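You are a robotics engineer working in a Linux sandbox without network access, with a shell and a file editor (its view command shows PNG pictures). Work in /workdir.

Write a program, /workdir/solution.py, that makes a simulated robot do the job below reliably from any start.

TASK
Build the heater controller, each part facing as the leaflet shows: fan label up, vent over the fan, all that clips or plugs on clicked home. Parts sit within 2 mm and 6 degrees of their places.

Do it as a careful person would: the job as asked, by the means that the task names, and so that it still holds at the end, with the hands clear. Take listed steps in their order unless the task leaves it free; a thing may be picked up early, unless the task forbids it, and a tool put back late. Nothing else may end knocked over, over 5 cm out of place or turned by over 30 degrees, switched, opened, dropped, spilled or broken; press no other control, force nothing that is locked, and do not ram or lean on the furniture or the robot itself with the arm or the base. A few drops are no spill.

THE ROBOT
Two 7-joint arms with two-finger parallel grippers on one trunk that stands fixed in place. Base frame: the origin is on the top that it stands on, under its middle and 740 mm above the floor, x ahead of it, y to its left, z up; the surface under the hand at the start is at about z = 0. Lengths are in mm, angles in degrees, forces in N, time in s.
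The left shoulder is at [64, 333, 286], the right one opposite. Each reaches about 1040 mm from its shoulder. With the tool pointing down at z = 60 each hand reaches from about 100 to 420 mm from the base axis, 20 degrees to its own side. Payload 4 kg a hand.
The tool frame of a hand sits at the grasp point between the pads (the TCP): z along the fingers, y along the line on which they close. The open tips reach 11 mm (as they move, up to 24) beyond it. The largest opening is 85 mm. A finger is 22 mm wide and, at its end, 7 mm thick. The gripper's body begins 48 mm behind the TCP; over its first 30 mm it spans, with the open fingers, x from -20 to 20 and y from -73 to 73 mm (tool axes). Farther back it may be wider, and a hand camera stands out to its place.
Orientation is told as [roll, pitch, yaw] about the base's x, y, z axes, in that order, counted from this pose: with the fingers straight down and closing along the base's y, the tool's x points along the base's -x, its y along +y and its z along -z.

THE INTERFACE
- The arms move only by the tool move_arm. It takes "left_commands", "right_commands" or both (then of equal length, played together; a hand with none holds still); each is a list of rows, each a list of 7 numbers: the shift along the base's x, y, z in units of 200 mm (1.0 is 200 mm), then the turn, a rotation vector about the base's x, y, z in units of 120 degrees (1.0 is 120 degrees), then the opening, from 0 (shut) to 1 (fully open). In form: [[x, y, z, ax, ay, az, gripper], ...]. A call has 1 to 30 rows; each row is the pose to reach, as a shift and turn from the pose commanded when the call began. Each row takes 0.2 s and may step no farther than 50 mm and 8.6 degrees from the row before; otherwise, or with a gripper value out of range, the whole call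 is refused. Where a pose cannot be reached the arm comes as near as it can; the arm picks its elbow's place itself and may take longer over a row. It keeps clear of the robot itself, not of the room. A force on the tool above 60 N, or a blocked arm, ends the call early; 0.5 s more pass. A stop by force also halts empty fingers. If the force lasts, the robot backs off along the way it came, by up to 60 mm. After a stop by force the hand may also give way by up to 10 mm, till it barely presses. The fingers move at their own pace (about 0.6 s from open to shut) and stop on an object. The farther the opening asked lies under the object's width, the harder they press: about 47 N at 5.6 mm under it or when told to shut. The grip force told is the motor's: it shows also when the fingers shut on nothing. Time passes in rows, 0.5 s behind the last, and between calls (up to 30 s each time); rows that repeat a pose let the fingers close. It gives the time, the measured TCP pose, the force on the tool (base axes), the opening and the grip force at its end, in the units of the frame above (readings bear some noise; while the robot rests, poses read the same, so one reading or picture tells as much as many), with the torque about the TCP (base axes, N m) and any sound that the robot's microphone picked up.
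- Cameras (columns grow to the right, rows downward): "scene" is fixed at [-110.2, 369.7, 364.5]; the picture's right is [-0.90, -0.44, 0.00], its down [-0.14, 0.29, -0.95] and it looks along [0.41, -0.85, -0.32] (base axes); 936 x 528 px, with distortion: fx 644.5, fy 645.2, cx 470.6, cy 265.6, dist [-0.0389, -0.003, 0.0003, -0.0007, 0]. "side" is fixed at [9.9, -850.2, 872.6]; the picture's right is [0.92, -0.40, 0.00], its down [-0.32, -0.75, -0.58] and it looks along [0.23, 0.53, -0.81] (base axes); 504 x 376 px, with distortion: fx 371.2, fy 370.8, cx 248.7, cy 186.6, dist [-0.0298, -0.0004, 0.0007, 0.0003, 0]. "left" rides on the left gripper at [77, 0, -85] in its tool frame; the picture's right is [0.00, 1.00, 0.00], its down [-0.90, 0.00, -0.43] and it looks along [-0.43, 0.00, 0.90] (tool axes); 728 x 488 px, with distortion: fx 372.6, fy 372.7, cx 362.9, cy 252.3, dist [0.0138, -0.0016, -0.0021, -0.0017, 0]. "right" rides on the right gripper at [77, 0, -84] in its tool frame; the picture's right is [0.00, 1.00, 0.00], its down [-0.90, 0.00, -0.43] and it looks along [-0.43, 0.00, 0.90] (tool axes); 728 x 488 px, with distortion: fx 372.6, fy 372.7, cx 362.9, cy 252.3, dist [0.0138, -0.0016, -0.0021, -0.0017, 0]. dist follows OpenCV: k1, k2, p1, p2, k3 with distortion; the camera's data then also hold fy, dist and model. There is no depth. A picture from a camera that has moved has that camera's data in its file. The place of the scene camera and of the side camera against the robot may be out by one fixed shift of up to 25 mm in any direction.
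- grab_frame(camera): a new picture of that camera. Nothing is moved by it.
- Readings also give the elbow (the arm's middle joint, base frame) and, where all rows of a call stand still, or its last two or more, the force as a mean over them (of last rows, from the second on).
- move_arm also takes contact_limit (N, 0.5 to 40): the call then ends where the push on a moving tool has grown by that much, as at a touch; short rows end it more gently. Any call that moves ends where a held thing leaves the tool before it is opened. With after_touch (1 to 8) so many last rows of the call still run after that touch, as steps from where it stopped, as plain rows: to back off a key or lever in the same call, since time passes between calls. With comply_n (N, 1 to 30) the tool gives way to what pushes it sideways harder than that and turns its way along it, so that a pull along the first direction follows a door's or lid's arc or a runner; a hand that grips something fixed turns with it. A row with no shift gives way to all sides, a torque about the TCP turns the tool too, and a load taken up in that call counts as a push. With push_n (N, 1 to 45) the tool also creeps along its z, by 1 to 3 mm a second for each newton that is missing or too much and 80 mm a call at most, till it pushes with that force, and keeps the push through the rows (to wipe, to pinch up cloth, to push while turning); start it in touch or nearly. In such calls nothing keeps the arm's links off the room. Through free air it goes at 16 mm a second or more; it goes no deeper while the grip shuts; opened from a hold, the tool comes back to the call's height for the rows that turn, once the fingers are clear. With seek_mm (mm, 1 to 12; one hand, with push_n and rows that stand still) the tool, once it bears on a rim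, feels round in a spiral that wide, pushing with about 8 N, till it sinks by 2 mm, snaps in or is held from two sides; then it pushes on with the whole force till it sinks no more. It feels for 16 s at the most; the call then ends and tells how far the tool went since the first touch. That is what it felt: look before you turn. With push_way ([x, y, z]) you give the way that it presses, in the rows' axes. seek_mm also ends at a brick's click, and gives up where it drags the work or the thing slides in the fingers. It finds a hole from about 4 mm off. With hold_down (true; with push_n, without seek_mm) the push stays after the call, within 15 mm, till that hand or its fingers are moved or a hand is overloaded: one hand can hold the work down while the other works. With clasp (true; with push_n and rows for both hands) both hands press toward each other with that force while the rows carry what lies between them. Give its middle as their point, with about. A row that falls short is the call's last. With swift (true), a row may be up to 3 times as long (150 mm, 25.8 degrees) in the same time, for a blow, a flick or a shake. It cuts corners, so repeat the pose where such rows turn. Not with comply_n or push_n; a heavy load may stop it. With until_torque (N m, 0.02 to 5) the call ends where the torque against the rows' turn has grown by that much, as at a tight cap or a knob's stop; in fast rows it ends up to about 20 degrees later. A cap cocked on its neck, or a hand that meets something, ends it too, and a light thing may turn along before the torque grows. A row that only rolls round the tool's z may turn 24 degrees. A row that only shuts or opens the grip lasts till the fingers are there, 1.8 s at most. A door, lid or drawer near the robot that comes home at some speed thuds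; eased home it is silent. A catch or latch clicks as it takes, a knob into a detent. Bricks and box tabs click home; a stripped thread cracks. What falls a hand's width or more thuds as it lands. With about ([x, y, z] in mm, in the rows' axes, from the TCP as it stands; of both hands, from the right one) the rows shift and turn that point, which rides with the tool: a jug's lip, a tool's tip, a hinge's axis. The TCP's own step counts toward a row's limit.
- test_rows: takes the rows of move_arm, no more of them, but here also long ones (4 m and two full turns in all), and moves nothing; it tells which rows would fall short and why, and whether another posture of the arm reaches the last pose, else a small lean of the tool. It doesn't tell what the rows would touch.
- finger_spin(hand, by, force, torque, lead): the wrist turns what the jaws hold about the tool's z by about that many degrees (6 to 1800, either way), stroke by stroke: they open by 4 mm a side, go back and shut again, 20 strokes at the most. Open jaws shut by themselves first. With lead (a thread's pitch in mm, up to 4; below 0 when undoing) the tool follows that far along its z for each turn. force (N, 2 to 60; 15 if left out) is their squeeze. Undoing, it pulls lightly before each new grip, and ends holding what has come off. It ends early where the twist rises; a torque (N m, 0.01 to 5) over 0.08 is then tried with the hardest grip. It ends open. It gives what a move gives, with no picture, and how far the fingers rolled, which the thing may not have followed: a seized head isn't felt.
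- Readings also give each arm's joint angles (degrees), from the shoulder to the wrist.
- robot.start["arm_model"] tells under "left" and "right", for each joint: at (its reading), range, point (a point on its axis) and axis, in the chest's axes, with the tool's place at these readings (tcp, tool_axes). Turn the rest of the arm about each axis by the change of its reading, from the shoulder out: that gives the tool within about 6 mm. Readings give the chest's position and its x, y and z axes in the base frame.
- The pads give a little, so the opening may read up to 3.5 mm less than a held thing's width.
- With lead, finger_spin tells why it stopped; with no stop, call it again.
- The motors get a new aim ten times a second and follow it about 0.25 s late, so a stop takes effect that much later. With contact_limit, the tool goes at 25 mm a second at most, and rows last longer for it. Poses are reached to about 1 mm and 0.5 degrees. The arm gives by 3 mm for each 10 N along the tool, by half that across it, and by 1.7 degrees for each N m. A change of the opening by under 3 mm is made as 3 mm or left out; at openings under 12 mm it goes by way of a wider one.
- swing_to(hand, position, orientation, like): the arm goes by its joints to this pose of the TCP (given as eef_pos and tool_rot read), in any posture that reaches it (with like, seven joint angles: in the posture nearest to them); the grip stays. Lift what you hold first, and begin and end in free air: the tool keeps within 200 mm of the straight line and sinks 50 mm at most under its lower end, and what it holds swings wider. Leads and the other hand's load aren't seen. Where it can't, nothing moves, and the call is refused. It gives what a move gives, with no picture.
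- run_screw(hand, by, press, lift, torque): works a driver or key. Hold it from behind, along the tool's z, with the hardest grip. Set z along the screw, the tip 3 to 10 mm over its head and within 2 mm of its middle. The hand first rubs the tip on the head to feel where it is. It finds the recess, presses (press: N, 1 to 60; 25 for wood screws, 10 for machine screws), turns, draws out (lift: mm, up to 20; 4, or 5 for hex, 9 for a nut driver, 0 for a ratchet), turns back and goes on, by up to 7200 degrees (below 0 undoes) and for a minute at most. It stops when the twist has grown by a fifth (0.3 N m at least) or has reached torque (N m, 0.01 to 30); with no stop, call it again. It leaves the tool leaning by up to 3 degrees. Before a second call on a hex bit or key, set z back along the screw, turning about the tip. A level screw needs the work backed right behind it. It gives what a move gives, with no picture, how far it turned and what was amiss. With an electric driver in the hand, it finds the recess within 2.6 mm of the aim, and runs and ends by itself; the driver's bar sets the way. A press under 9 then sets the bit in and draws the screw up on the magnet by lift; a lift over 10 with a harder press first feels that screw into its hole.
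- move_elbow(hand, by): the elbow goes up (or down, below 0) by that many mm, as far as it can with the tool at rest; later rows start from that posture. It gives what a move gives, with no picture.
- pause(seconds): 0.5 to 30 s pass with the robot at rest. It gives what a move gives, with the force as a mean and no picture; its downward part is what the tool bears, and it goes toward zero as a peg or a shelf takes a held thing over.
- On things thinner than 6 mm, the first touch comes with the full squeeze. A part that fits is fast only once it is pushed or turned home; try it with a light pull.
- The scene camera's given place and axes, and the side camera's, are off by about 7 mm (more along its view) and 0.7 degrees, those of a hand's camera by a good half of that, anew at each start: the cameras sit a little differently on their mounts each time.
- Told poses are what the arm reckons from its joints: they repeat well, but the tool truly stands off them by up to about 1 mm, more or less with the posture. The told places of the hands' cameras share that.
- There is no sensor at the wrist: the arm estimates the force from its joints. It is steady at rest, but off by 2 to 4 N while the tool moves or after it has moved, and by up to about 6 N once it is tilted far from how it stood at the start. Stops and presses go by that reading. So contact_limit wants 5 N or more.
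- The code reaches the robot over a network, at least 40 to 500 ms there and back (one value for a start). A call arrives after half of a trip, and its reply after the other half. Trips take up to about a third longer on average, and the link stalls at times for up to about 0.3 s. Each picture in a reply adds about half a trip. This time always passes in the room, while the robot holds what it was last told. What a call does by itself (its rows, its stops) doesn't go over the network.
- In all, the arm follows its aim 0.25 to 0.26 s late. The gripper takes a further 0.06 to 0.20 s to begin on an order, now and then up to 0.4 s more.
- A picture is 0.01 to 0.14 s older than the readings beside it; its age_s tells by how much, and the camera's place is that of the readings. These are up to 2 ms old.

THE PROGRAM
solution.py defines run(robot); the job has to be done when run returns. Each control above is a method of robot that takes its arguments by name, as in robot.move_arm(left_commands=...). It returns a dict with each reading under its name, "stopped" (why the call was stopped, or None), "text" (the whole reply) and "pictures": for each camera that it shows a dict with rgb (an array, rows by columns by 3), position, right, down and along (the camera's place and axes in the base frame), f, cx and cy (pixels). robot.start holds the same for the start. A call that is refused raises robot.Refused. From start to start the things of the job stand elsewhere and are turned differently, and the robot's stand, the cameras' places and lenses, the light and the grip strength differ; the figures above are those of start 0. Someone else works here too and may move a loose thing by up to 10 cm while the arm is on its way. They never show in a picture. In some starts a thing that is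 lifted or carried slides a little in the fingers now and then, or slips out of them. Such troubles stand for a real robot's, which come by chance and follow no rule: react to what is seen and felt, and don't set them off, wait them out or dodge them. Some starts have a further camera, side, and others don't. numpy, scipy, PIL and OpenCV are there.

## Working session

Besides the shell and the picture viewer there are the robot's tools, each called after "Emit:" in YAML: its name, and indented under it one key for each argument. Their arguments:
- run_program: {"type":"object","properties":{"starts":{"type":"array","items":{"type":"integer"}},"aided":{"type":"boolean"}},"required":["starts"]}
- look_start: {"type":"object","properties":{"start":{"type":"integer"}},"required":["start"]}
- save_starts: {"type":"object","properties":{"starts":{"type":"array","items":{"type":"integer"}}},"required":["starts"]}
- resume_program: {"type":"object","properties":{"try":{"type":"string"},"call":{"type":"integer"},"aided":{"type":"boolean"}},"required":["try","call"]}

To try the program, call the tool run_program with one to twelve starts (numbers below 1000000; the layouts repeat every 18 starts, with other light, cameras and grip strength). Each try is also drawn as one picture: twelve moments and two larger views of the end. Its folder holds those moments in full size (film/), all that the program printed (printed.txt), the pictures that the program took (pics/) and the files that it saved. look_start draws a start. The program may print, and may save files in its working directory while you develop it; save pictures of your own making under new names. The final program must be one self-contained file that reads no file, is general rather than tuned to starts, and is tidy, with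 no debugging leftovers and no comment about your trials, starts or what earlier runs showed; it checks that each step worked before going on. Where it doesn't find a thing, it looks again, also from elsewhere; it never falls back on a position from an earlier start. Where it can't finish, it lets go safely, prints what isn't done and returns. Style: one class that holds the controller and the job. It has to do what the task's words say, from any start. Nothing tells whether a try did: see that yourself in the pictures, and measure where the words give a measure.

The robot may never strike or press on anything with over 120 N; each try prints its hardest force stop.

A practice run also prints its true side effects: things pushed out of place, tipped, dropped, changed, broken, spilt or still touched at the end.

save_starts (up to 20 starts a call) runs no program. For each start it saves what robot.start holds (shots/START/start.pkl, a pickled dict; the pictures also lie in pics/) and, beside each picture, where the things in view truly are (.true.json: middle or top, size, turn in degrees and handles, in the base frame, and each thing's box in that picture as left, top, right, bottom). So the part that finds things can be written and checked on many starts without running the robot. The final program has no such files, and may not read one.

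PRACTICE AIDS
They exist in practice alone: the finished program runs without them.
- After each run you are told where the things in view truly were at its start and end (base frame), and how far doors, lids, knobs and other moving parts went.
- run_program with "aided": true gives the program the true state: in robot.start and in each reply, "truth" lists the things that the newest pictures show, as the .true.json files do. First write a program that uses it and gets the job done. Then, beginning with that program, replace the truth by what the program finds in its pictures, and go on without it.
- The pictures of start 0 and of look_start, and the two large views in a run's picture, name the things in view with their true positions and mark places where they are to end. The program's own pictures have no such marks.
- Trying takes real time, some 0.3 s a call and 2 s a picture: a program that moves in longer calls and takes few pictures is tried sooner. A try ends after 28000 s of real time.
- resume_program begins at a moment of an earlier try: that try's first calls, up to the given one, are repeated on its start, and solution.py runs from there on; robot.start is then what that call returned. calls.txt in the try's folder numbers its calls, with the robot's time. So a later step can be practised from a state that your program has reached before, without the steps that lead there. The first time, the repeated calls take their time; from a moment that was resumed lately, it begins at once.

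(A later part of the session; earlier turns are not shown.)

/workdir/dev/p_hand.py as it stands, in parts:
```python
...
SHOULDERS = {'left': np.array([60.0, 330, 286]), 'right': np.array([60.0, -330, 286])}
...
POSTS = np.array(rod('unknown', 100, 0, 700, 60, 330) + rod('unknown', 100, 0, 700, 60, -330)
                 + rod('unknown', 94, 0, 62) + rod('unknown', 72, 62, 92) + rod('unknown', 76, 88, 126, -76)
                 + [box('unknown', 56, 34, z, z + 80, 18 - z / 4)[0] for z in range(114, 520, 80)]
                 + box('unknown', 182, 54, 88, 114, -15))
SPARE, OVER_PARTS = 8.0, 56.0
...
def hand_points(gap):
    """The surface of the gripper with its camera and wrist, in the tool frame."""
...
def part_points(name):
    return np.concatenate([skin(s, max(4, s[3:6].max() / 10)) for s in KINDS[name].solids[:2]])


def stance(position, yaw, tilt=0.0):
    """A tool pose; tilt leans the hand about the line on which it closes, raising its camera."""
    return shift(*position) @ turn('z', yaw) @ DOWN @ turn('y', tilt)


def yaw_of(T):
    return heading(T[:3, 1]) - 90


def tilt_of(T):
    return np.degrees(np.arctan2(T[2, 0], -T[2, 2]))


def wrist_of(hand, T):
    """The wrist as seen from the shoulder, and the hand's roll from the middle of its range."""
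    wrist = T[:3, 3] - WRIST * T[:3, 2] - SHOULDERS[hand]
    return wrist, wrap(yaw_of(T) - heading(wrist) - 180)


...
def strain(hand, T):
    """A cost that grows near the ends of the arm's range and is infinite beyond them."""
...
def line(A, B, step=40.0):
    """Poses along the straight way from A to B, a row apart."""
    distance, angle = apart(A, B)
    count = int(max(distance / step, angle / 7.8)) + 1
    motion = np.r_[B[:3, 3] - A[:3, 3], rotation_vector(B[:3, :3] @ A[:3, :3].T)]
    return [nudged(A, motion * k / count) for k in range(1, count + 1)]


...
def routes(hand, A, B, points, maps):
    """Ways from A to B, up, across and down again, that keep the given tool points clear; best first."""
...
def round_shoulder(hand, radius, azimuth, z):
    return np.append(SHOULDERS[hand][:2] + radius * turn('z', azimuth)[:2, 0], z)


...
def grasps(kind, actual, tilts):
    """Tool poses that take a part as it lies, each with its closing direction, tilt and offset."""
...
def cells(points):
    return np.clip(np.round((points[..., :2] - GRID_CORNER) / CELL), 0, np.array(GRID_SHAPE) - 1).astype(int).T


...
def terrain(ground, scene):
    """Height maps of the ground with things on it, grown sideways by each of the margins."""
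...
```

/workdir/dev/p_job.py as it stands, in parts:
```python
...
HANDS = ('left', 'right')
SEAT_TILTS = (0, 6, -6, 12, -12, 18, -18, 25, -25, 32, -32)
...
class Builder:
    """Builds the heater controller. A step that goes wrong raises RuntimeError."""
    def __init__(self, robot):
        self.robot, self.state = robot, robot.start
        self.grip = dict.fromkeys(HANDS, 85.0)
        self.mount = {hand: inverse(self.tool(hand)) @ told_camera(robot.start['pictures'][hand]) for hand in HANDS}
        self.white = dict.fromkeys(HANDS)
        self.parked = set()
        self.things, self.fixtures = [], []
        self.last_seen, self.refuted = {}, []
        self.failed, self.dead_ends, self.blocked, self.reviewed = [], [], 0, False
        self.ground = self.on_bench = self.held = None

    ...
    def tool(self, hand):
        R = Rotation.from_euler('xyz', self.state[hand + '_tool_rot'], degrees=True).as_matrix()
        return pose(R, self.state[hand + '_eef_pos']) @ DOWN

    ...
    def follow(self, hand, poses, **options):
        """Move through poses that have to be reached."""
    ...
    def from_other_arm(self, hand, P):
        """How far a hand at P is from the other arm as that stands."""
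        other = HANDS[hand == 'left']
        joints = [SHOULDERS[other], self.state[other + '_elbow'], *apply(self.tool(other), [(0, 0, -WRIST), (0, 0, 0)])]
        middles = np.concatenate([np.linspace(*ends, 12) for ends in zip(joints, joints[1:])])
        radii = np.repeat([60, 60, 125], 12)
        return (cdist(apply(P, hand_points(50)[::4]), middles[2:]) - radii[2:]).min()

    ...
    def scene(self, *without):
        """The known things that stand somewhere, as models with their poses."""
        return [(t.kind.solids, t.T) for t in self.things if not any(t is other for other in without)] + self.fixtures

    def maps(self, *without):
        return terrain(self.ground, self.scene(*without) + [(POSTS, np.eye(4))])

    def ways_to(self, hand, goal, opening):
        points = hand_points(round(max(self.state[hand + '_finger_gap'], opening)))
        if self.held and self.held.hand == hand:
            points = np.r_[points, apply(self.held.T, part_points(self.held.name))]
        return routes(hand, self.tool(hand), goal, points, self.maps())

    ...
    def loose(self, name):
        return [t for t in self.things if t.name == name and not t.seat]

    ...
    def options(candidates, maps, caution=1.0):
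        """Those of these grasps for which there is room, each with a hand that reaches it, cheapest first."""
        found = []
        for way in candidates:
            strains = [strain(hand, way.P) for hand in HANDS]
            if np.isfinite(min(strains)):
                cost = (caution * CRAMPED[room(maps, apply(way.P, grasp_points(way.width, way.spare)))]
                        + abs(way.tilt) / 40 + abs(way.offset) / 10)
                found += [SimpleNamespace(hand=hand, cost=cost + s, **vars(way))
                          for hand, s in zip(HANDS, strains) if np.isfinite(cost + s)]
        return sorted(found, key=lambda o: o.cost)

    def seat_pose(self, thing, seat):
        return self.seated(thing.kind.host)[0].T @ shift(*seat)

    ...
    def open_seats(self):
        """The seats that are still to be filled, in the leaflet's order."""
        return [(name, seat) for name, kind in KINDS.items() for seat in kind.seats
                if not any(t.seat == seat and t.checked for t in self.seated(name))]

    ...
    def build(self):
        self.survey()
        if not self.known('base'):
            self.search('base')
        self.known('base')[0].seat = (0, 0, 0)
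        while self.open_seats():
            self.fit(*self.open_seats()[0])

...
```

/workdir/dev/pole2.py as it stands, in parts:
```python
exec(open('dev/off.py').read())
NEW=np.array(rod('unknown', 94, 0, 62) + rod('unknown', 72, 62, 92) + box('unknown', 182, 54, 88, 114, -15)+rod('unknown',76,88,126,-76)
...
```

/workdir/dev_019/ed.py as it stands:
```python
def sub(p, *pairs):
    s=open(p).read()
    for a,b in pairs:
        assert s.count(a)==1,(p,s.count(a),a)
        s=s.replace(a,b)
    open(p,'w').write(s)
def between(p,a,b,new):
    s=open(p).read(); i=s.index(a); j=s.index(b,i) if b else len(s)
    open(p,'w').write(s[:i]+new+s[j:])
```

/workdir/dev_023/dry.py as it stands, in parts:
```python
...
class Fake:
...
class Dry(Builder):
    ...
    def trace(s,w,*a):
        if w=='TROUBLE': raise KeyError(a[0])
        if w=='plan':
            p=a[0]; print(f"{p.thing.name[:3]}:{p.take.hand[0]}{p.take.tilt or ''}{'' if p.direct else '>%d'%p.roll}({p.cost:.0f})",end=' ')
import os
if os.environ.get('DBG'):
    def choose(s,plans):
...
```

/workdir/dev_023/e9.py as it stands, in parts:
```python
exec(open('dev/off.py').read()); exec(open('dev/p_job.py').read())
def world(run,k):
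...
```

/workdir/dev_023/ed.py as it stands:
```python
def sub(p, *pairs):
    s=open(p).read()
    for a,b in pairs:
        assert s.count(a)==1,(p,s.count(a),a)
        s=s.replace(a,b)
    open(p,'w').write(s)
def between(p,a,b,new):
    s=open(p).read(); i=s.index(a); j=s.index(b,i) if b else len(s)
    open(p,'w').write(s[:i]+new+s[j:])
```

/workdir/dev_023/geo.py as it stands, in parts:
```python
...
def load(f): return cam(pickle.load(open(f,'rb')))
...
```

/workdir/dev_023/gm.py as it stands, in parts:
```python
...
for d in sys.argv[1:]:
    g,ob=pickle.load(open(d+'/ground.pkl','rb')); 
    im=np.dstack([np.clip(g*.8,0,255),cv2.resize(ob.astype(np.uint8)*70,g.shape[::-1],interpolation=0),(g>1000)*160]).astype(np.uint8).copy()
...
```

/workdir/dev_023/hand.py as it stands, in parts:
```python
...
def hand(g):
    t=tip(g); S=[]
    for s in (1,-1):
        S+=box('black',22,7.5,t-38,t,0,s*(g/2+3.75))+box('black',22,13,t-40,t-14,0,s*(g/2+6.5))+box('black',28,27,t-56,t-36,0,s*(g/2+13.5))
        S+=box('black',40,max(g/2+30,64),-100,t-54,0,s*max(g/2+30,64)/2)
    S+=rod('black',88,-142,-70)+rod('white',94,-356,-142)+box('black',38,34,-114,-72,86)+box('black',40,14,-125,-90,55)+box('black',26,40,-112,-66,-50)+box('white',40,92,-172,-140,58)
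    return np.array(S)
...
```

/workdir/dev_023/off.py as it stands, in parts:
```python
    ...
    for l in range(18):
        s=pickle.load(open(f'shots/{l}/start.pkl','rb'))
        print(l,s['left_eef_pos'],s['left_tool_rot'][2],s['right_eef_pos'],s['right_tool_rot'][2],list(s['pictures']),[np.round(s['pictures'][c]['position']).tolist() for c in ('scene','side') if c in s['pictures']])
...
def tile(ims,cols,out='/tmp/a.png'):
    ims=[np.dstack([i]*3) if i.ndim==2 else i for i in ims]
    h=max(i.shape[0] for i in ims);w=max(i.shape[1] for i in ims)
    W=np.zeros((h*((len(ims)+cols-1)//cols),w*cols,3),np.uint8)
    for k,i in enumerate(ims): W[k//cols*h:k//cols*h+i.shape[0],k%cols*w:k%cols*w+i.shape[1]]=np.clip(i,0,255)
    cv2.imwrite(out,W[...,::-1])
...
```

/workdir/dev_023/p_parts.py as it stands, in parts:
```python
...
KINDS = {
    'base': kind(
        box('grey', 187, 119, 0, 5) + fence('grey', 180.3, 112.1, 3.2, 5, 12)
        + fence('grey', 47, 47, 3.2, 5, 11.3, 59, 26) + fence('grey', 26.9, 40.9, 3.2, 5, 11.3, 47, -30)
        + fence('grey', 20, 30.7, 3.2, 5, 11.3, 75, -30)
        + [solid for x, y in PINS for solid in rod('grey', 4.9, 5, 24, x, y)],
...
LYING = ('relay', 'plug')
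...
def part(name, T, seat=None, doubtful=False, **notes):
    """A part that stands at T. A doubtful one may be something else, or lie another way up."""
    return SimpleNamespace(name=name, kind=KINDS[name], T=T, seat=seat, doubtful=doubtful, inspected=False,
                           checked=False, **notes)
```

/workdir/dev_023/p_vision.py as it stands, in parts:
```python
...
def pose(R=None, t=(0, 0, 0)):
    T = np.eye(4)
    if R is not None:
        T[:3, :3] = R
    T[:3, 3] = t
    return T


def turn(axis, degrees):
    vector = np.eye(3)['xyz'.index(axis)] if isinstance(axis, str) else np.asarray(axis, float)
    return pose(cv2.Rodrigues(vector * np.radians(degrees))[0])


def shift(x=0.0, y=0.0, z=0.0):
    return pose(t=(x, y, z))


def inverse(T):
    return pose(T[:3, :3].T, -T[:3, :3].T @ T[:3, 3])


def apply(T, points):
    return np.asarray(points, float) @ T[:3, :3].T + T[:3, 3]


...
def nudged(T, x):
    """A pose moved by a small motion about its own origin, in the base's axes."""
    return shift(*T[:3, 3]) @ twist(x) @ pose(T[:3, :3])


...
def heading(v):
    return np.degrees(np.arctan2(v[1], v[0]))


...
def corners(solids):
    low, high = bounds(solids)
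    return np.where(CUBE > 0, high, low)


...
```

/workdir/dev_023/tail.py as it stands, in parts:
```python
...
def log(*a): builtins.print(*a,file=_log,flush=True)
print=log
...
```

Emit:
resume_program:
  try: "023_start92"
  call: 337

```text
start 92: the program ran to its end; ended at 629 s after 142 calls; force stops 0; side effects: none; picture: runs/024_start92/film.png
truly, at the start (base frame, mm): controller base middle [207.0, 114.0, 13.0], turned -139.0 degrees; controller board middle [400.0, 256.0, 17.0], turned -145.0 degrees; cooling fan middle [152.0, 352.0, 10.0], turned -52.0 degrees; power module middle [-8.0, -88.0, 11.0], turned 170.0 degrees; humidity sensor middle [33.0, 109.0, 12.0], turned 141.0 degrees; board spacer middle [235.0, 329.0, 5.0], turned -17.0 degrees; board spacer middle [99.0, 273.0, 5.0], turned 47.0 degrees; board spacer middle [610.0, 258.0, 5.0], turned -169.0 degrees; board spacer middle [540.0, 165.0, 5.0], turned 115.0 degrees; board clip middle [351.0, 321.0, 6.0], turned -56.0 degrees; board clip middle [95.0, 47.0, 6.0], turned 17.0 degrees; board clip middle [461.0, 215.0, 6.0], turned 69.0 degrees; board clip middle [255.0, 248.0, 6.0], turned -138.0 degrees; relay middle [456.0, 447.0, 8.0], turned 141.0 degrees; relay middle [296.0, 416.0, 8.0], turned 70.0 degrees; radio module middle [619.0, 130.0, 9.0], turned 64.0 degrees
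truly, at the end (base frame, mm): controller base middle [207.0, 115.0, 13.0], turned -139.0 degrees; controller board middle [228.0, 134.0, 19.0], turned -139.0 degrees; cooling fan middle [152.0, 352.0, 10.0], turned -52.0 degrees; power module middle [-8.0, -88.0, 11.0], turned 170.0 degrees; humidity sensor middle [33.0, 109.0, 12.0], turned 141.0 degrees; board spacer middle [248.0, 179.0, 10.0], turned -22.0 degrees; board spacer middle [180.0, 120.0, 10.0], turned 45.0 degrees; board spacer middle [208.0, 88.0, 10.0], turned 142.0 degrees; board spacer middle [276.0, 147.0, 10.0], turned 126.0 degrees; board clip middle [208.0, 88.0, 23.0], turned -121.0 degrees; board clip middle [180.0, 119.0, 23.0], turned 27.0 degrees; board clip middle [276.0, 147.0, 23.0], turned 79.0 degrees; board clip middle [248.0, 179.0, 23.0], turned -142.0 degrees; relay middle [456.0, 447.0, 8.0], turned 141.0 degrees; relay middle [296.0, 416.0, 8.0], turned 70.0 degrees; radio module middle [219.0, 126.0, 25.0], turned -139.0 degrees
```

```bash
cd /workdir; grep -v "STOP: None\|elbow" runs/024_start92/log.txt | cut -c1-220 | head -30
```

```text
== clip #1 t=440.0 real=398
 PLAN #2 clip left dir=285 tilt=-12 cost=2.8 direct spin -240 [100.  48.  28.] -> [186. 118.  45.]
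  v1 refit clip s=0.00 d [-1.25 -7.17  0.  ] 0.0 z 0.05
  v1 NOTICED clip 0.50 [ 72. -26.   0.] up [0. 0. 1.]
  v4 INSPECT clip 0.52 views 3 [ 72. -26.   0.] up [0. 0. 1.] was [0. 0. 1.]
 PLAN #26 clip right dir=None tilt=-30 cost=2.3 stage roll 0 [ 77. -29.  32.] -> [ -4. 170.  32.]
  v5 refit clip s=0.66 d [ 0.91 -0.29  0.  ] 0.0 z 0.05
  v6 staged clip slide=-1.5 q=0.50 gap 12.8
  push 5.2:1 2.7:1 0.1:0 -0.4:3 -0.4:7 | left [ 1.03  0.85 -0.3 ] [-2. -1.  1.]
 PLAN #51 clip right dir=75 tilt=0 cost=0.6 direct spin -30 [ -8. 171.  29.] -> [181. 118.  46.]
  v7 refit clip s=0.69 d [-0.69 -0.34  0.  ] 0.0 z 0.05
  v8 held clip slide=-1.1 q=0.38 gap 12.8
  v8 refit assembly s=0.60 d [ 0.15  0.37 -0.03] 0.1 z 0.35
  push [-0.24  0.27] 6.8:1 4.6:1 2.2:0 0.5:3 0.5:9 0.4:13 0.4:17(-1,-4) 0.3:21(-1,-4) 0.3:25(-1,-6) 0.2:28(-2,-6) | left [-1.04  0.17  0.5 ] [0. 0. 3.]
  v9 refit assembly s=0.61 d [-1.06  0.18 -0.07] 0.02 z 0.29
  v9 seated clip q=0.68 a=0.86 [-0.33  0.28  0.  ] 0.0
  push 3.5:0 0.2:2 0.1:6 -0.1:10 -0.2:13 -0.2:19 -0.4:23 -1.4:26<snap> | left [ 0.71  1.23 -0.92] [0. 1. 4.]
== radio #103 t=577.0 real=550
 PLAN #104 radio right dir=270 tilt=6 cost=2.5 direct spin 0 [622. 125.  36.] -> [218. 130.  53.]
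  v10 refit radio s=0.67 d [0.18 0.85 0.  ] 0.42 z 0.0
  v11 held radio slide=-0.0 q=0.84 gap 18.1
  v11 refit assembly s=0.73 d [-0.23 -0.12  0.14] 0.03 z 0.42
  v11 refit board s=0.69 d [-0.01  0.13  0.  ] 0.07 z 15.42
  push [-0.57 -0.04] 7.1:0 4.6:-1 2.5:-1 0.5:2 0.4:6 0.2:11 0.1:15 0.1:18 0.1:23 -1.2:24(-1,-4)<snap> | left [-0.17  0.76 -0.92] [1. 1. 2.]
  v12 refit assembly s=0.72 d [-0.05  0.4  -0.21] 0.02 z 0.21
  v12 seated radio q=0.86 a=0.82 [-0.01  0.1   0.  ] -0.3
END t 628.8 real 631 calls 142
```

```bash
cd /workdir && cat > dev/mc.py <<'E'
import sys,copy,glob,io,contextlib
src=open('dev/dry.py').read(); exec(src[:src.index("import os\nif os.environ.get('DBG')")])
SEED=int(sys.argv[1]); N=int(sys.argv[2]); rng=np.random.default_rng(SEED)
class MC(Dry):
    def survey(s):
        s.ground,s.on_bench=pickle.load(open(s.dir+'/ground.pkl','rb'))
        d=pickle.load(open(sorted(glob.glob(s.dir+'/s0*.pkl'))[0],'rb'))
        for h in HANDS:
            T=s.tool(h); out=T[:3,3]-SHOULDERS[h]; T=pose(T[:3,:3],round_shoulder(h,np.clip(np.hypot(*out[:2]),370,430),heading(out),370))
            s.follow(h,line(s.tool(h),T)); s.follow(h,line(T,stance(T[:3,3],heading(wrist_of(h,T)[0])+300)))
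        s.things=[part(t.name,t.T) for t in d['things']]
    make_room=Builder.make_room
    def untwist(s,h): pass
    def inspect(s,t): t.doubtful=False; return True
    def park(s,h): Builder.park(s,h)
    def trace(s,w,*a):
        if w=='TROUBLE': s.log.append('T:'+str(a[0])[:24])
        if w=='plan': p=a[0]; s.log.append(f"{p.thing.name[:3]}:{p.take.hand[0]}{p.take.tilt or ''}{'' if p.direct else '>%d'%p.roll}")
    def fit(s,name,seat):
        for _ in range(N):
            c=copy.copy(s); c.robot=copy.deepcopy(s.robot); c.things=[copy.copy(t) for t in s.things]
            for k in('grip','parked','fixtures','last_seen','refuted'): setattr(c,k,copy.copy(getattr(s,k)))
            L=c.loose(name); th=L[rng.integers(len(L))]; maps=terrain(c.ground,c.scene(th)+[(POSTS[:4],np.eye(4))])
            for _ in range(200):
                T=nudged(th.T,np.r_[turn('z',rng.uniform(0,360))[:2,0]*rng.uniform(30,100),0,0,0,rng.uniform(-40,40)])
                if name=='board': T=shift(z=-T[2,3])@T
                pts=apply(T,part_points(name)); i,j=cells(pts)
                if (maps[3][i,j]<1).all() and c.on_bench[i//4,j//4].all(): break
            else: continue
            th.T=T
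            if name=='board': c.last_seen['board']=T[:3,3]
            rest=[t for t in L if t is not th]
            c.loose=lambda n,c=c,rest=rest: [t for t in Builder.loose(c,n) if not any(t is r for r in rest)]
            c.log=[]; MC.count+=1
            try:
                Builder.fit(c,name,seat)
                if len(c.log)>4 or any('T:' in l or l[:3]!=name[:3] for l in c.log): print('  hard',s.dir[5:],name,T[:3,3].round(),' '.join(c.log),flush=True)
            except RuntimeError as e:
                print('  FAIL',s.dir[5:],name,T[:3,3].round(),round(heading(T[:3,2] if name in LYING else T[:3,0])),' '.join(c.log)[:200],flush=True)
                pickle.dump((s.dir,name,seat,[(t.name,t.T,t.seat) for t in s.things],T),open(f'/tmp/mcfail_{SEED}_{MC.count}.pkl','wb'))
        s.log=[]; Builder.fit(s,name,seat)
MC.count=0
dirs={}
for d in sorted(glob.glob('runs/019_*'))+sorted(glob.glob('runs/023_*')): dirs[int(d.split('start')[1])%18]=d
for l in map(int,sys.argv[3:]):
    if l not in dirs: print('no world',l); continue
    t=time.time(); b=MC(Fake(pickle.load(open(f'shots/{l}/start.pkl','rb')))); b.dir=dirs[l]
    try: b.build()
    except RuntimeError as e: print('BASE FAIL',l,e,b.log)
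    print('layout',l,'samples',MC.count,'real',round(time.time()-t),flush=True)
E
export OMP_NUM_THREADS=1 OPENBLAS_NUM_THREADS=1; (timeout 560 python3 dev/mc.py 1 2 0 1 2 3 4 5 6 7 8 > /tmp/mc1.txt 2>&1 &) ; timeout 560 python3 dev/mc.py 2 2 9 10 11 12 13 14 15 16 17 > /tmp/mc2.txt 2>&1; sleep 5; cat /tmp/mc1.txt /tmp/mc2.txt | cut -c1-260
```

```text
layout 0 samples 40 real 61
  FAIL 023_start55 relay [ 685. -161.    8.] -128 T:there is no way to take  T:there is no way to take  T:there is no way to take  T:there is no way to take  T:there is no way to take 
layout 1 samples 80 real 46
  FAIL 023_start92 radio [625.  50.   0.] 81 T:there is no way to take  T:there is no way to take  T:there is no way to take  T:there is no way to take  T:there is no way to take 
  FAIL 023_start92 radio [636.  83.   0.] 74 T:there is no way to take  T:there is no way to take  T:there is no way to take  T:there is no way to take  T:there is no way to take 
  hard 023_start92 power [ -20. -140.    0.] hoo:l>0 pow:l
layout 2 samples 120 real 122
  hard 023_start57 plug [366. 235.   6.] plu:l>0 plu:l>0 plu:l>0 plu:l-45>90 plu:r
layout 3 samples 160 real 50
layout 4 samples 200 real 30
  FAIL 023_start59 spacer [353.  23.   0.] 33 T:there is no way to take  T:there is no way to take  T:there is no way to take  T:there is no way to take  T:there is no way to take 
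layout 5 samples 240 real 29
layout 9 samples 40 real 49
layout 10 samples 80 real 45
layout 11 samples 120 real 29
layout 12 samples 160 real 64
BASE FAIL 13 the clip: there is no way to take it there ['cli:l>0', 'T:there is no way to take ', 'cli:r>0', 'T:there is no way to take ', 'cli:r-15>0', 'T:there is no way to take ', 'cli:l>0', 'T:there is no way to take ', 'cli:l>0', 'T:there is no way to tak
layout 13 samples 174 real 61
layout 14 samples 214 real 27
layout 15 samples 254 real 29
layout 16 samples 294 real 53
layout 17 samples 334 real 30
```

```bash
cd /workdir && tail -n +12 /tmp/mc1.txt | cut -c1-200; grep -n "PLAN" runs/023_start67/log.txt | sed -n 5,12p | cut -c1-150; cat > dev/mcd.py <<'E'
src=open('dev/mc.py').read(); import sys; l=int(sys.argv[1]); sys.argv=['',0,0]; exec(src[:src.index('for l in map')])
class D(MC):
    def trace(s,w,*a):
        if w=='plan': p=a[0]; print(p.thing.name,p.take.hand,p.take.tilt,p.direct,p.take.P[:3,3].round(),p.goal[:3,3].round())
        if w=='TROUBLE': raise KeyError
    def plans(s,th,seat):
        s.seat=seat; return super().plans(th,seat)
b=D(Fake(pickle.load(open(f'shots/{l}/start.pkl','rb')))); b.dir=dirs[l]
try: b.build()
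except KeyError:
    name,seat=b.open_seats()[0]; th=b.loose(name)[0]; maps=b.maps(th); print(name,seat,b.seat_pose(th,seat)[:3,3])
    ends=b.options(grasps(th.kind,b.seat_pose(th,seat),SEAT_TILTS),maps,.35)
    print([(o.hand[0],o.direction,o.tilt,round(o.cost,1),round(yaw_of(o.P))) for o in ends[:12]],len(ends))
E
python3 dev/mcd.py 13
```

```text
layout 5 samples 240 real 29
layout 6 samples 280 real 58
45: PLAN #199 board left dir=270 tilt=12 cost=2.7 direct spin 0 [ 339. -237.   42.] -> [ 237. -400.   44.]
54: PLAN #235 clip left dir=150 tilt=0 cost=1.8 direct spin 75 [378. -79.  29.] -> [ 261. -350.   46.]
71: PLAN #322 clip left dir=210 tilt=0 cost=0.8 direct spin 105 [ 272. -299.   29.] -> [ 220. -347.   46.]
81: PLAN #364 clip right dir=135 tilt=-6 cost=2.9 direct spin 195 [ 416. -382.   28.] -> [ 259. -441.   46.]
89: PLAN #397 clip right dir=270 tilt=-25 cost=5.5 direct spin -240 [102.  22.  28.] -> [ 220. -434.   45.]
98: PLAN #428 relay right dir=90 tilt=-45 cost=7.3 stage roll 90 [ 397. -152.   26.] -> [ 347. -142.   29.]
105: PLAN #457 relay left dir=270 tilt=6 cost=1.6 direct spin 0 [ 344. -121.   38.] -> [ 240. -362.   56.]
139: PLAN #551 relay left dir=90 tilt=6 cost=11.8 stage roll 0 [ 196. -248.   28.] -> [ 303. -123.   28.]
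spacer left 0 True [316. -99.  28.] [ 260. -351.   33.]
spacer left 25 True [275. -93.  28.] [ 218. -344.   33.]
spacer right -12 True [ 380. -411.   28.] [ 256. -445.   33.]
spacer right -18 True [  62. -578.   28.] [ 215. -446.   33.]
board left 12 True [ 339. -237.   42.] [ 236. -401.   44.]
clip left 0 True [378. -79.  29.] [ 260. -351.   45.]
clip left 0 False [ 272. -299.   26.] [ 302. -130.   26.]
clip (-73, -21, 17) [ 217.8 -348.5   17. ]
[('l', 315, 6, np.float64(0.6), -228), ('l', 330, 6, np.float64(0.6), -213), ('l', 315, 12, np.float64(0.8), -228), ('l', 315, 0, np.float64(0.8), -228), ('l', 330, 0, np.float64(0.8), -213), ('l', 285, 18, np.float64(0.9), -258), ('l', 300, 18, np.float64(0.9), -243), ('l', 315, 18, np.float64(0.9), -228), ('l', 150, 0, np.float64(0.9), -33), ('l', 285, 25, np.float64(1.0), -258), ('r', 0, -25, np.float64(1.0), -183), ('r', 345, -25, np.float64(1.1), -198)] 63
```

```bash
cd /workdir && python3 - <<'E'
exec(open('dev/ed.py').read())
sub('dev/p_job.py',("strains = [strain(hand, way.P) for hand in HANDS]","strains = [max(strain(hand, way.P), strain(hand, shift(z=OVER_PARTS) @ way.P)) for hand in HANDS]"))
E
python3 dev/mcd.py 13 | tail -22 | cut -c1-100 | tr '\n' ';'; cat > dev/mcv.py <<'E'
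exec(open('dev/off.py').read())
ims=[]
for f in sys.argv[1:]:
    d,name,seat,things,T=pickle.load(open(f,'rb')); g,ob=pickle.load(open(d+'/ground.pkl','rb'))
    g=terrain(g,[(KINDS[n].solids,U) for n,U,s in things]+[(POSTS,np.eye(4))])[0]
    im=np.dstack([np.clip(g*.8+60*(g>0),0,255),cv2.resize(ob.astype(np.uint8)*70,g.shape[::-1],interpolation=0),(g>1000)*160]).astype(np.uint8).copy()
    c=cv2.convexHull(cells(apply(T,corners(KINDS[name].solids))).T[:,::-1].astype(np.int32).copy()); cv2.fillConvexPoly(im,c,(255,255,255))
    i,j=cells(T[:3,3]); im=np.pad(im,((150,150),(150,150),(0,0)))[i:i+300,j:j+300][::-1,::-1].copy(); cv2.putText(im,f[12:-4]+' '+name,(4,14),0,.5,(255,255,0),1); ims.append(im)
tile(ims,6)
E
ls /tmp/mcfail_1*; python3 dev/mcv.py /tmp/mcfail_1*
```

```text
clip left 0 True [378. -79.  29.] [ 260. -351.   45.];clip left 18 True [ 270. -291.   28.] [ 216. -341.   45.];clip right -6 True [ 416. -382.   28.] [ 257. -442.   45.];clip right -25 True [102.  22.  28.] [ 219. -436.   45.];relay right -45 False [ 397. -152.   26.] [ 347. -142.   29.];relay left 6 True [ 344. -121.   38.] [ 238. -363.   55.];relay left 6 False [ 196. -248.   28.] [ 303. -123.   28.];relay left 0 False [ 301. -125.   28.] [ 303. -126.   28.];relay right -39 False [ 305. -140.   27.] [ 302. -117.   28.];relay left 12 True [ 322. -124.   39.] [ 237. -384.   56.];radio right -18 True [ 272. -224.   37.] [ 231. -414.   54.];plug right -6 False [135. -76.  27.] [248. -58.  27.];plug left -39 False [236. -68.  27.] [306. -85.  25.];plug right -18 True [304. -98.  39.] [ 235. -433.   56.];fan right -6 True [   5. -553.   32.] [ 258. -485.   37.];sensor right -12 True [ 305. -550.   35.] [ 201. -501.   40.];power right -18 True [ 174. -639.   34.] [ 203. -475.   39.];hood right -12 True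 [ 327. -677.   65.] [ 239. -423.   70.];display right -18 True [ 101. -507.   33.] [ 242. -423.   80.];knob left 0 False [ 239. -171.   26.] [ 236. -172.   26.];knob (-62, -30, 44) [ 208.2 -359.    49. ];[('l', 285, 6, np.float64(0.3), -258), ('l', 270, 6, np.float64(0.3), 87), ('l', 300, 6, np.float64(;/tmp/mcfail_1_103.pkl
/tmp/mcfail_1_104.pkl
/tmp/mcfail_1_204.pkl
/tmp/mcfail_1_62.pkl
```

View /tmp/a.png

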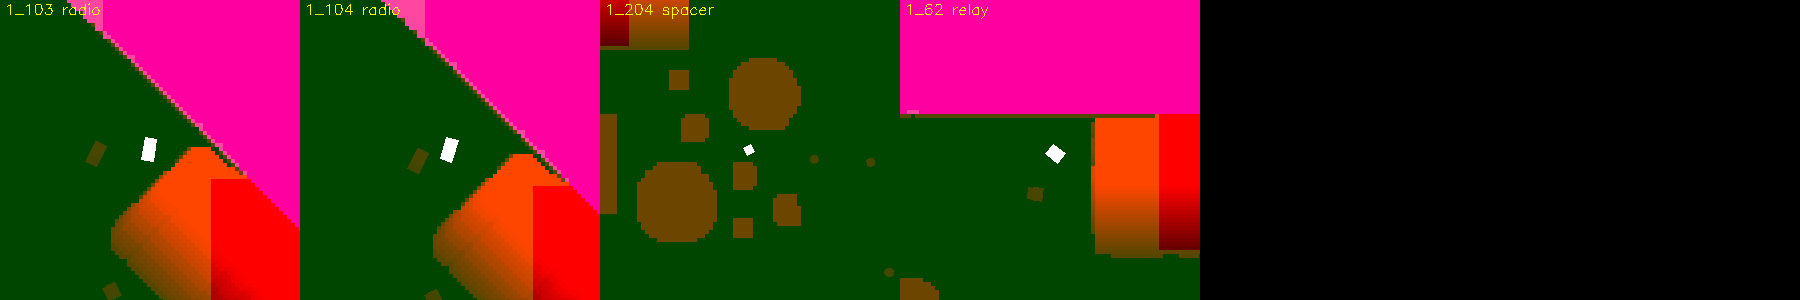

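```bash
cd /workdir && cat >> dev/mcd.py <<'E'
    for h in HANDS: print(h,b.tool(h)[:3,3].round(),round(tilt_of(b.tool(h))),round(yaw_of(b.tool(h))),b.parked,b.state[h+'_elbow'],strain(h,b.tool(h)))
    b.failed=[]; P=sorted(b.plans(th,seat),key=lambda p:p.cost)
    for p in P[:6]+[p for p in P if p.take.hand=='right'][:4]:
        t=p.take; way=next(b.ways_to(t.hand,shift(z=45)@t.P,t.width+8),None); held=inverse(t.P)@th.T
        load=np.r_[hand_points(round(t.width)),apply(held,part_points(name))]
        carry=p.goal is not None and next(routes(t.hand,shift(z=45)@t.P,shift(z=38)@p.goal,load,maps),None)
        print(t.hand,t.tilt,round(p.cost,1),p.goal is not None,bool(way),bool(carry),carry and min(b.from_other_arm(t.hand,Q) for Q in carry+[p.goal]))
E
python3 dev/mcd.py 13 | tail -12 | cut -c1-200
```

```text
left [ 236. -172.   71.] 0 -260 {'right'} [190.1, 220.1, 671.0] 0.010394303736690062
right [  60. -790.  230.] 0 -253 {'right'} [214.0, -405.8, 670.0] 0.018402386557809475
left 6 1.6 True True True -26.43042074600705
left 6 1.6 True True True -26.43042074600705
left 6 1.7 True True True -31.696420412235582
left 6 1.7 True True True -18.23053932404484
left 6 1.7 True True True -18.23053932404484
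left 6 1.7 True True True -31.696420412235582
right -18 4.5 True True True 0.21801476361090977
right -18 4.5 True True True -5.7519428495248235
right -18 4.6 True True True -2.781657571450225
right -18 4.6 True True True -3.139272203145083
```

```bash
cd /workdir && ls dev && wc -l dev/p_*.py dev/tail.py && cat dev/build.py
```

```text
ba.py
build.py
ctx.py
dry.py
e1.py
e10.py
e11.py
e12.py
e13.py
e14.py
e15.py
e16.py
e2.py
e3.py
e4.py
e5.py
e6.py
e7.py
e8.py
e9.py
ed.py
fit1.py
fit2.py
geo.py
gm.py
hand.py
mc.py
mcd.py
mcv.py
mont.py
off.py
p_find.py
p_hand.py
p_head.py
p_job.py
p_parts.py
p_vision.py
pole.py
pole2.py
shapefit.py
sum.py
t.py
tail.py
vv.py
x1.py
x2.py
x3.py
x4.py
xlib.py
   396 dev/p_find.py
   329 dev/p_hand.py
    56 dev/p_head.py
   808 dev/p_job.py
    91 dev/p_parts.py
   290 dev/p_vision.py
   120 dev/tail.py
  2090 total
import sys
src=''.join(open('/workdir/dev/p_%s.py'%n).read() for n in ('head','parts','vision','find','hand','job'))
for t in sys.argv[1:]:
    if t.endswith('.pkl'): src=src.replace('RESUME=None','RESUME=%r'%('/workdir/'+t))
    elif '=' in t: src=src.replace('DROPS={}','DROPS=dict(%s)'%t)
    else: src+='\n\n'+open('/workdir/dev/%s.py'%t).read()
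open('/workdir/solution.py','w').write(src)
```

```bash
cd /workdir && cat dev/p_head.py dev/p_parts.py
```

```text
from contextlib import suppress
from functools import lru_cache
from itertools import islice, product
from types import SimpleNamespace

import cv2
import numpy as np
from scipy.spatial.distance import cdist
from scipy.spatial.transform import Rotation

# Materials: the colour of a face that looks up and of one that does not, with the bench balanced.
MATERIALS = {
    'bench': ((120, 150, 125), (120, 150, 125)),
    'unknown': ((0, 0, 0), (0, 0, 0)),
    'grey': ((160, 161, 160), (56, 57, 57)),
    'black': ((55, 55, 55), (24, 28, 24)),
    'hole': ((35, 25, 20), (25, 20, 16)),
    'finger': ((130, 130, 120), (130, 130, 120)),
    'white': ((235, 232, 220), (86, 90, 76)),
    'metal': ((205, 202, 195), (92, 88, 78)),
    'orange': ((222, 124, 62), (80, 40, 14)),
    'yellow': ((231, 200, 62), (80, 70, 19)),
    'red': ((209, 67, 58), (68, 26, 20)),
    'blue': ((76, 120, 193), (31, 50, 72)),
    'purple': ((140, 105, 178), (38, 29, 54)),
    'lime': ((125, 222, 128), (38, 88, 43)),
    'laminate': ((60, 146, 79), (20, 55, 28)),
    'lcd': ((145, 154, 128), (58, 64, 48)),
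    'copper': ((217, 143, 77), (84, 52, 24)),
}
MATERIAL = {name: k for k, name in enumerate(MATERIALS)}
UNKNOWN = MATERIAL['unknown']
COLOURS = np.array([top for top, _ in MATERIALS.values()], float)
FEATURES = np.array([[0.2, 0.7, 0.3], [0.2, -0.7, 0.3], [0.2, 0.0, -0.6]], np.float32)
PALETTE = np.array([c for top, side in MATERIALS.values() for c in (side, top)], float)
SHADES = PALETTE @ FEATURES
CUBE = np.array([[x, y, z] for x in (-1, 1) for y in (-1, 1) for z in (-1, 1)])
RING = np.array([[np.cos(a), np.sin(a), z] for a in np.arange(16) * np.pi / 8 for z in (-1, 1)])
LATTICE = np.stack(np.meshgrid(*[[-0.4, -0.13, 0.13, 0.4]] * 3), -1).reshape(-1, 3)
MOUNT_SPREAD = np.array([8, 8, 8, 2, 2, 2])
ON_BENCH = np.eye(6)[[0, 1, 5]]


def box(material, width, depth, z0, z1, x=0.0, y=0.0):
    return [[x, y, (z0 + z1) / 2, width / 2, depth / 2, (z1 - z0) / 2, 0, MATERIAL[material]]]


def rod(material, diameter, z0, z1, x=0.0, y=0.0):
    return [[x, y, (z0 + z1) / 2, diameter / 2, diameter / 2, (z1 - z0) / 2, 1, MATERIAL[material]]]


def fence(material, width, depth, wall, z0, z1, x=0.0, y=0.0):
    return [solid for s in (1, -1) for solid in
            box(material, width, wall, z0, z1, x, y + s * (depth - wall) / 2)
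            + box(material, wall, depth, z0, z1, x + s * (width - wall) / 2, y)]



def kind(solids, host, seats, turns, grips, tip, entry, floor=0.0, centre=(0, 0), snaps=True):
    """A part. Its seats are told in its host's frame; turns is how many turns about its z look alike.
    grips maps the directions in which the fingers may close to its width; they meet it at centre,
    their tips at height tip and above floor. entry is how far above a seat it first touches."""
    return SimpleNamespace(solids=np.array(solids, float), host=host, seats=seats, count=len(seats) or 1, turns=turns,
                           grips=grips, point=np.array([*centre, tip], float), entry=entry, floor=floor, snaps=snaps)


def all_round(width):
    return dict.fromkeys(range(0, 360, 15), width)


def two_ways(along_x, along_y):
    return {0: along_x, 90: along_y, 180: along_x, 270: along_y}


def one_way(along_y):
    return {90: along_y, 270: along_y}


ROUND = 360
PINS = [(x, y) for x in (-73, 17) for y in (21, -21)]
HOLES = [(x + 28, y) for x, y in PINS]
SHAFTS = [(-62, -30), (62, -30)]
# The parts in the leaflet's order. The base's x points to the fan, its y away from the front.
KINDS = {
    'base': kind(
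        box('grey', 187, 119, 0, 5) + fence('grey', 180.3, 112.1, 3.2, 5, 12)
        + fence('grey', 47, 47, 3.2, 5, 11.3, 59, 26) + fence('grey', 26.9, 40.9, 3.2, 5, 11.3, 47, -30)
        + fence('grey', 20, 30.7, 3.2, 5, 11.3, 75, -30)
        + [solid for x, y in PINS for solid in rod('grey', 4.9, 5, 24, x, y)],
        None, [], 1, {}, tip=0, entry=0),
    'spacer': kind(
        rod('orange', 12, 0, 10) + rod('hole', 5.3, -0.05, 10.05),
        'base', [(x, y, 5) for x, y in PINS], ROUND, all_round(12), tip=3.5, entry=18.5, snaps=False),
    'board': kind(
        box('laminate', 104, 56, 0, 2)
        + fence('black', 17.2, 21.1, 2.4, 2, 8.7, -29) + fence('black', 17.2, 21.1, 2.4, 2, 8.7, -9)
        + fence('black', 19.3, 33.1, 2.4, 2, 8.7, 12) + fence('lime', 14.2, 25.2, 2.4, 2, 8.7, 30.6)
        + [solid for x, y in HOLES for solid in rod('hole', 5.7, -0.05, 2.05, x, y)],
        'base', [(-28, 0, 15)], 1, one_way(33.1), tip=3.5, entry=8.5, floor=2, centre=(11, 0), snaps=False),
    'clip': kind(
        rod('yellow', 13, 0, 11.5) + rod('hole', 5, -0.05, 0),
        'base', [(x, y, 17) for x, y in PINS], ROUND, all_round(13), tip=4, entry=6.5),
    'relay': kind(
        box('black', 12, 16, 0, 7) + box('blue', 16, 19, 7, 22),
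        'board', [(-29, 0, 2), (-9, 0, 2)], 2, two_ways(16, 19), tip=13, entry=7, floor=11.6),
    'radio': kind(
        box('black', 14, 28, 0, 7.5) + box('red', 18, 34, 7.5, 9.1) + box('metal', 16, 18, 9.1, 17, 0, -5)
        + box('copper', 14, 9, 9.1, 9.2, 0, 11),
        'board', [(12, 0, 2)], 1, one_way(18), tip=10.5, entry=7, floor=9.1, centre=(0, -5)),
    'plug': kind(
        box('black', 9, 20, 0, 7) + box('lime', 12, 22, 7, 20),
        'board', [(30.6, 0, 2)], 2, two_ways(12, 22), tip=13, entry=7, floor=11.6),
    'fan': kind(
        box('black', 40, 40, 0, 20) + rod('white', 15.6, 20, 20.1),
        'base', [(59, 26, 5)], 4, two_ways(40, 40), tip=9.5, entry=7, floor=7, snaps=False),
    'sensor': kind(
        box('white', 13, 24, 0, 24)
        + [box('hole', 13.1, 3.2, z, z + 2, 0, y)[0] for y in (-7.5, -2.5, 2.5, 7.5) for z in (10, 14, 18)],
        'base', [(75, -30, 5)], 2, two_ways(13, 24), tip=11, entry=7, floor=7, snaps=False),
    'power': kind(
        box('purple', 20, 34, 0, 21) + box('white', 13, 28, 21, 21.1),
        'base', [(47, -30, 5)], 2, two_ways(20, 34), tip=10, entry=7, floor=7, snaps=False),
    'hood': kind(
        box('black', 187, 119, 0, 42) + fence('black', 56.4, 34.5, 3, 42, 50)
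        + fence('white', 46.3, 42.3, 1.7, 42, 42.1, 61, 26)
        + [solid for x, y in SHAFTS for solid in rod('metal', 10, 42, 44, x, y) + rod('metal', 5.7, 44, 52, x, y)],
        'base', [(0, 0, 5)], 1, two_ways(56.4, 34.5), tip=43.5, entry=7, floor=42),
    'display': kind(
        box('white', 50, 28, 0, 19) + box('lcd', 44, 22, 19, 19.1) + box('black', 44, 8, 19, 19.12, 0, -7),
        'hood', [(0, 0, 42)], 1, two_ways(50, 28), tip=10.5, entry=8, floor=8),
    'knob': kind(
        rod('red', 20, 0, 14) + rod('hole', 6, -0.05, 0),
        'hood', [(x, y, 44) for x, y in SHAFTS], ROUND, all_round(20), tip=4, entry=8),
}
# The board is handed over on a rest, and the relays and the plug on their sides.
BOARD_REST = np.array(box('blue', 80, 44, -13, -10) + box('blue', 8, 44, -10, 0, 30) + box('blue', 8, 44, -10, 0, -30))
LYING = ('relay', 'plug')
# Wide parts stay face up wherever they land.
WIDE = ('base', 'board', 'hood')
# These only rest in their pockets till the hood is on.
POCKETED = ('fan', 'sensor', 'power')


def part(name, T, seat=None, doubtful=False, **notes):
    """A part that stands at T. A doubtful one may be something else, or lie another way up."""
    return SimpleNamespace(name=name, kind=KINDS[name], T=T, seat=seat, doubtful=doubtful, inspected=False,
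                           checked=False, **notes)
```

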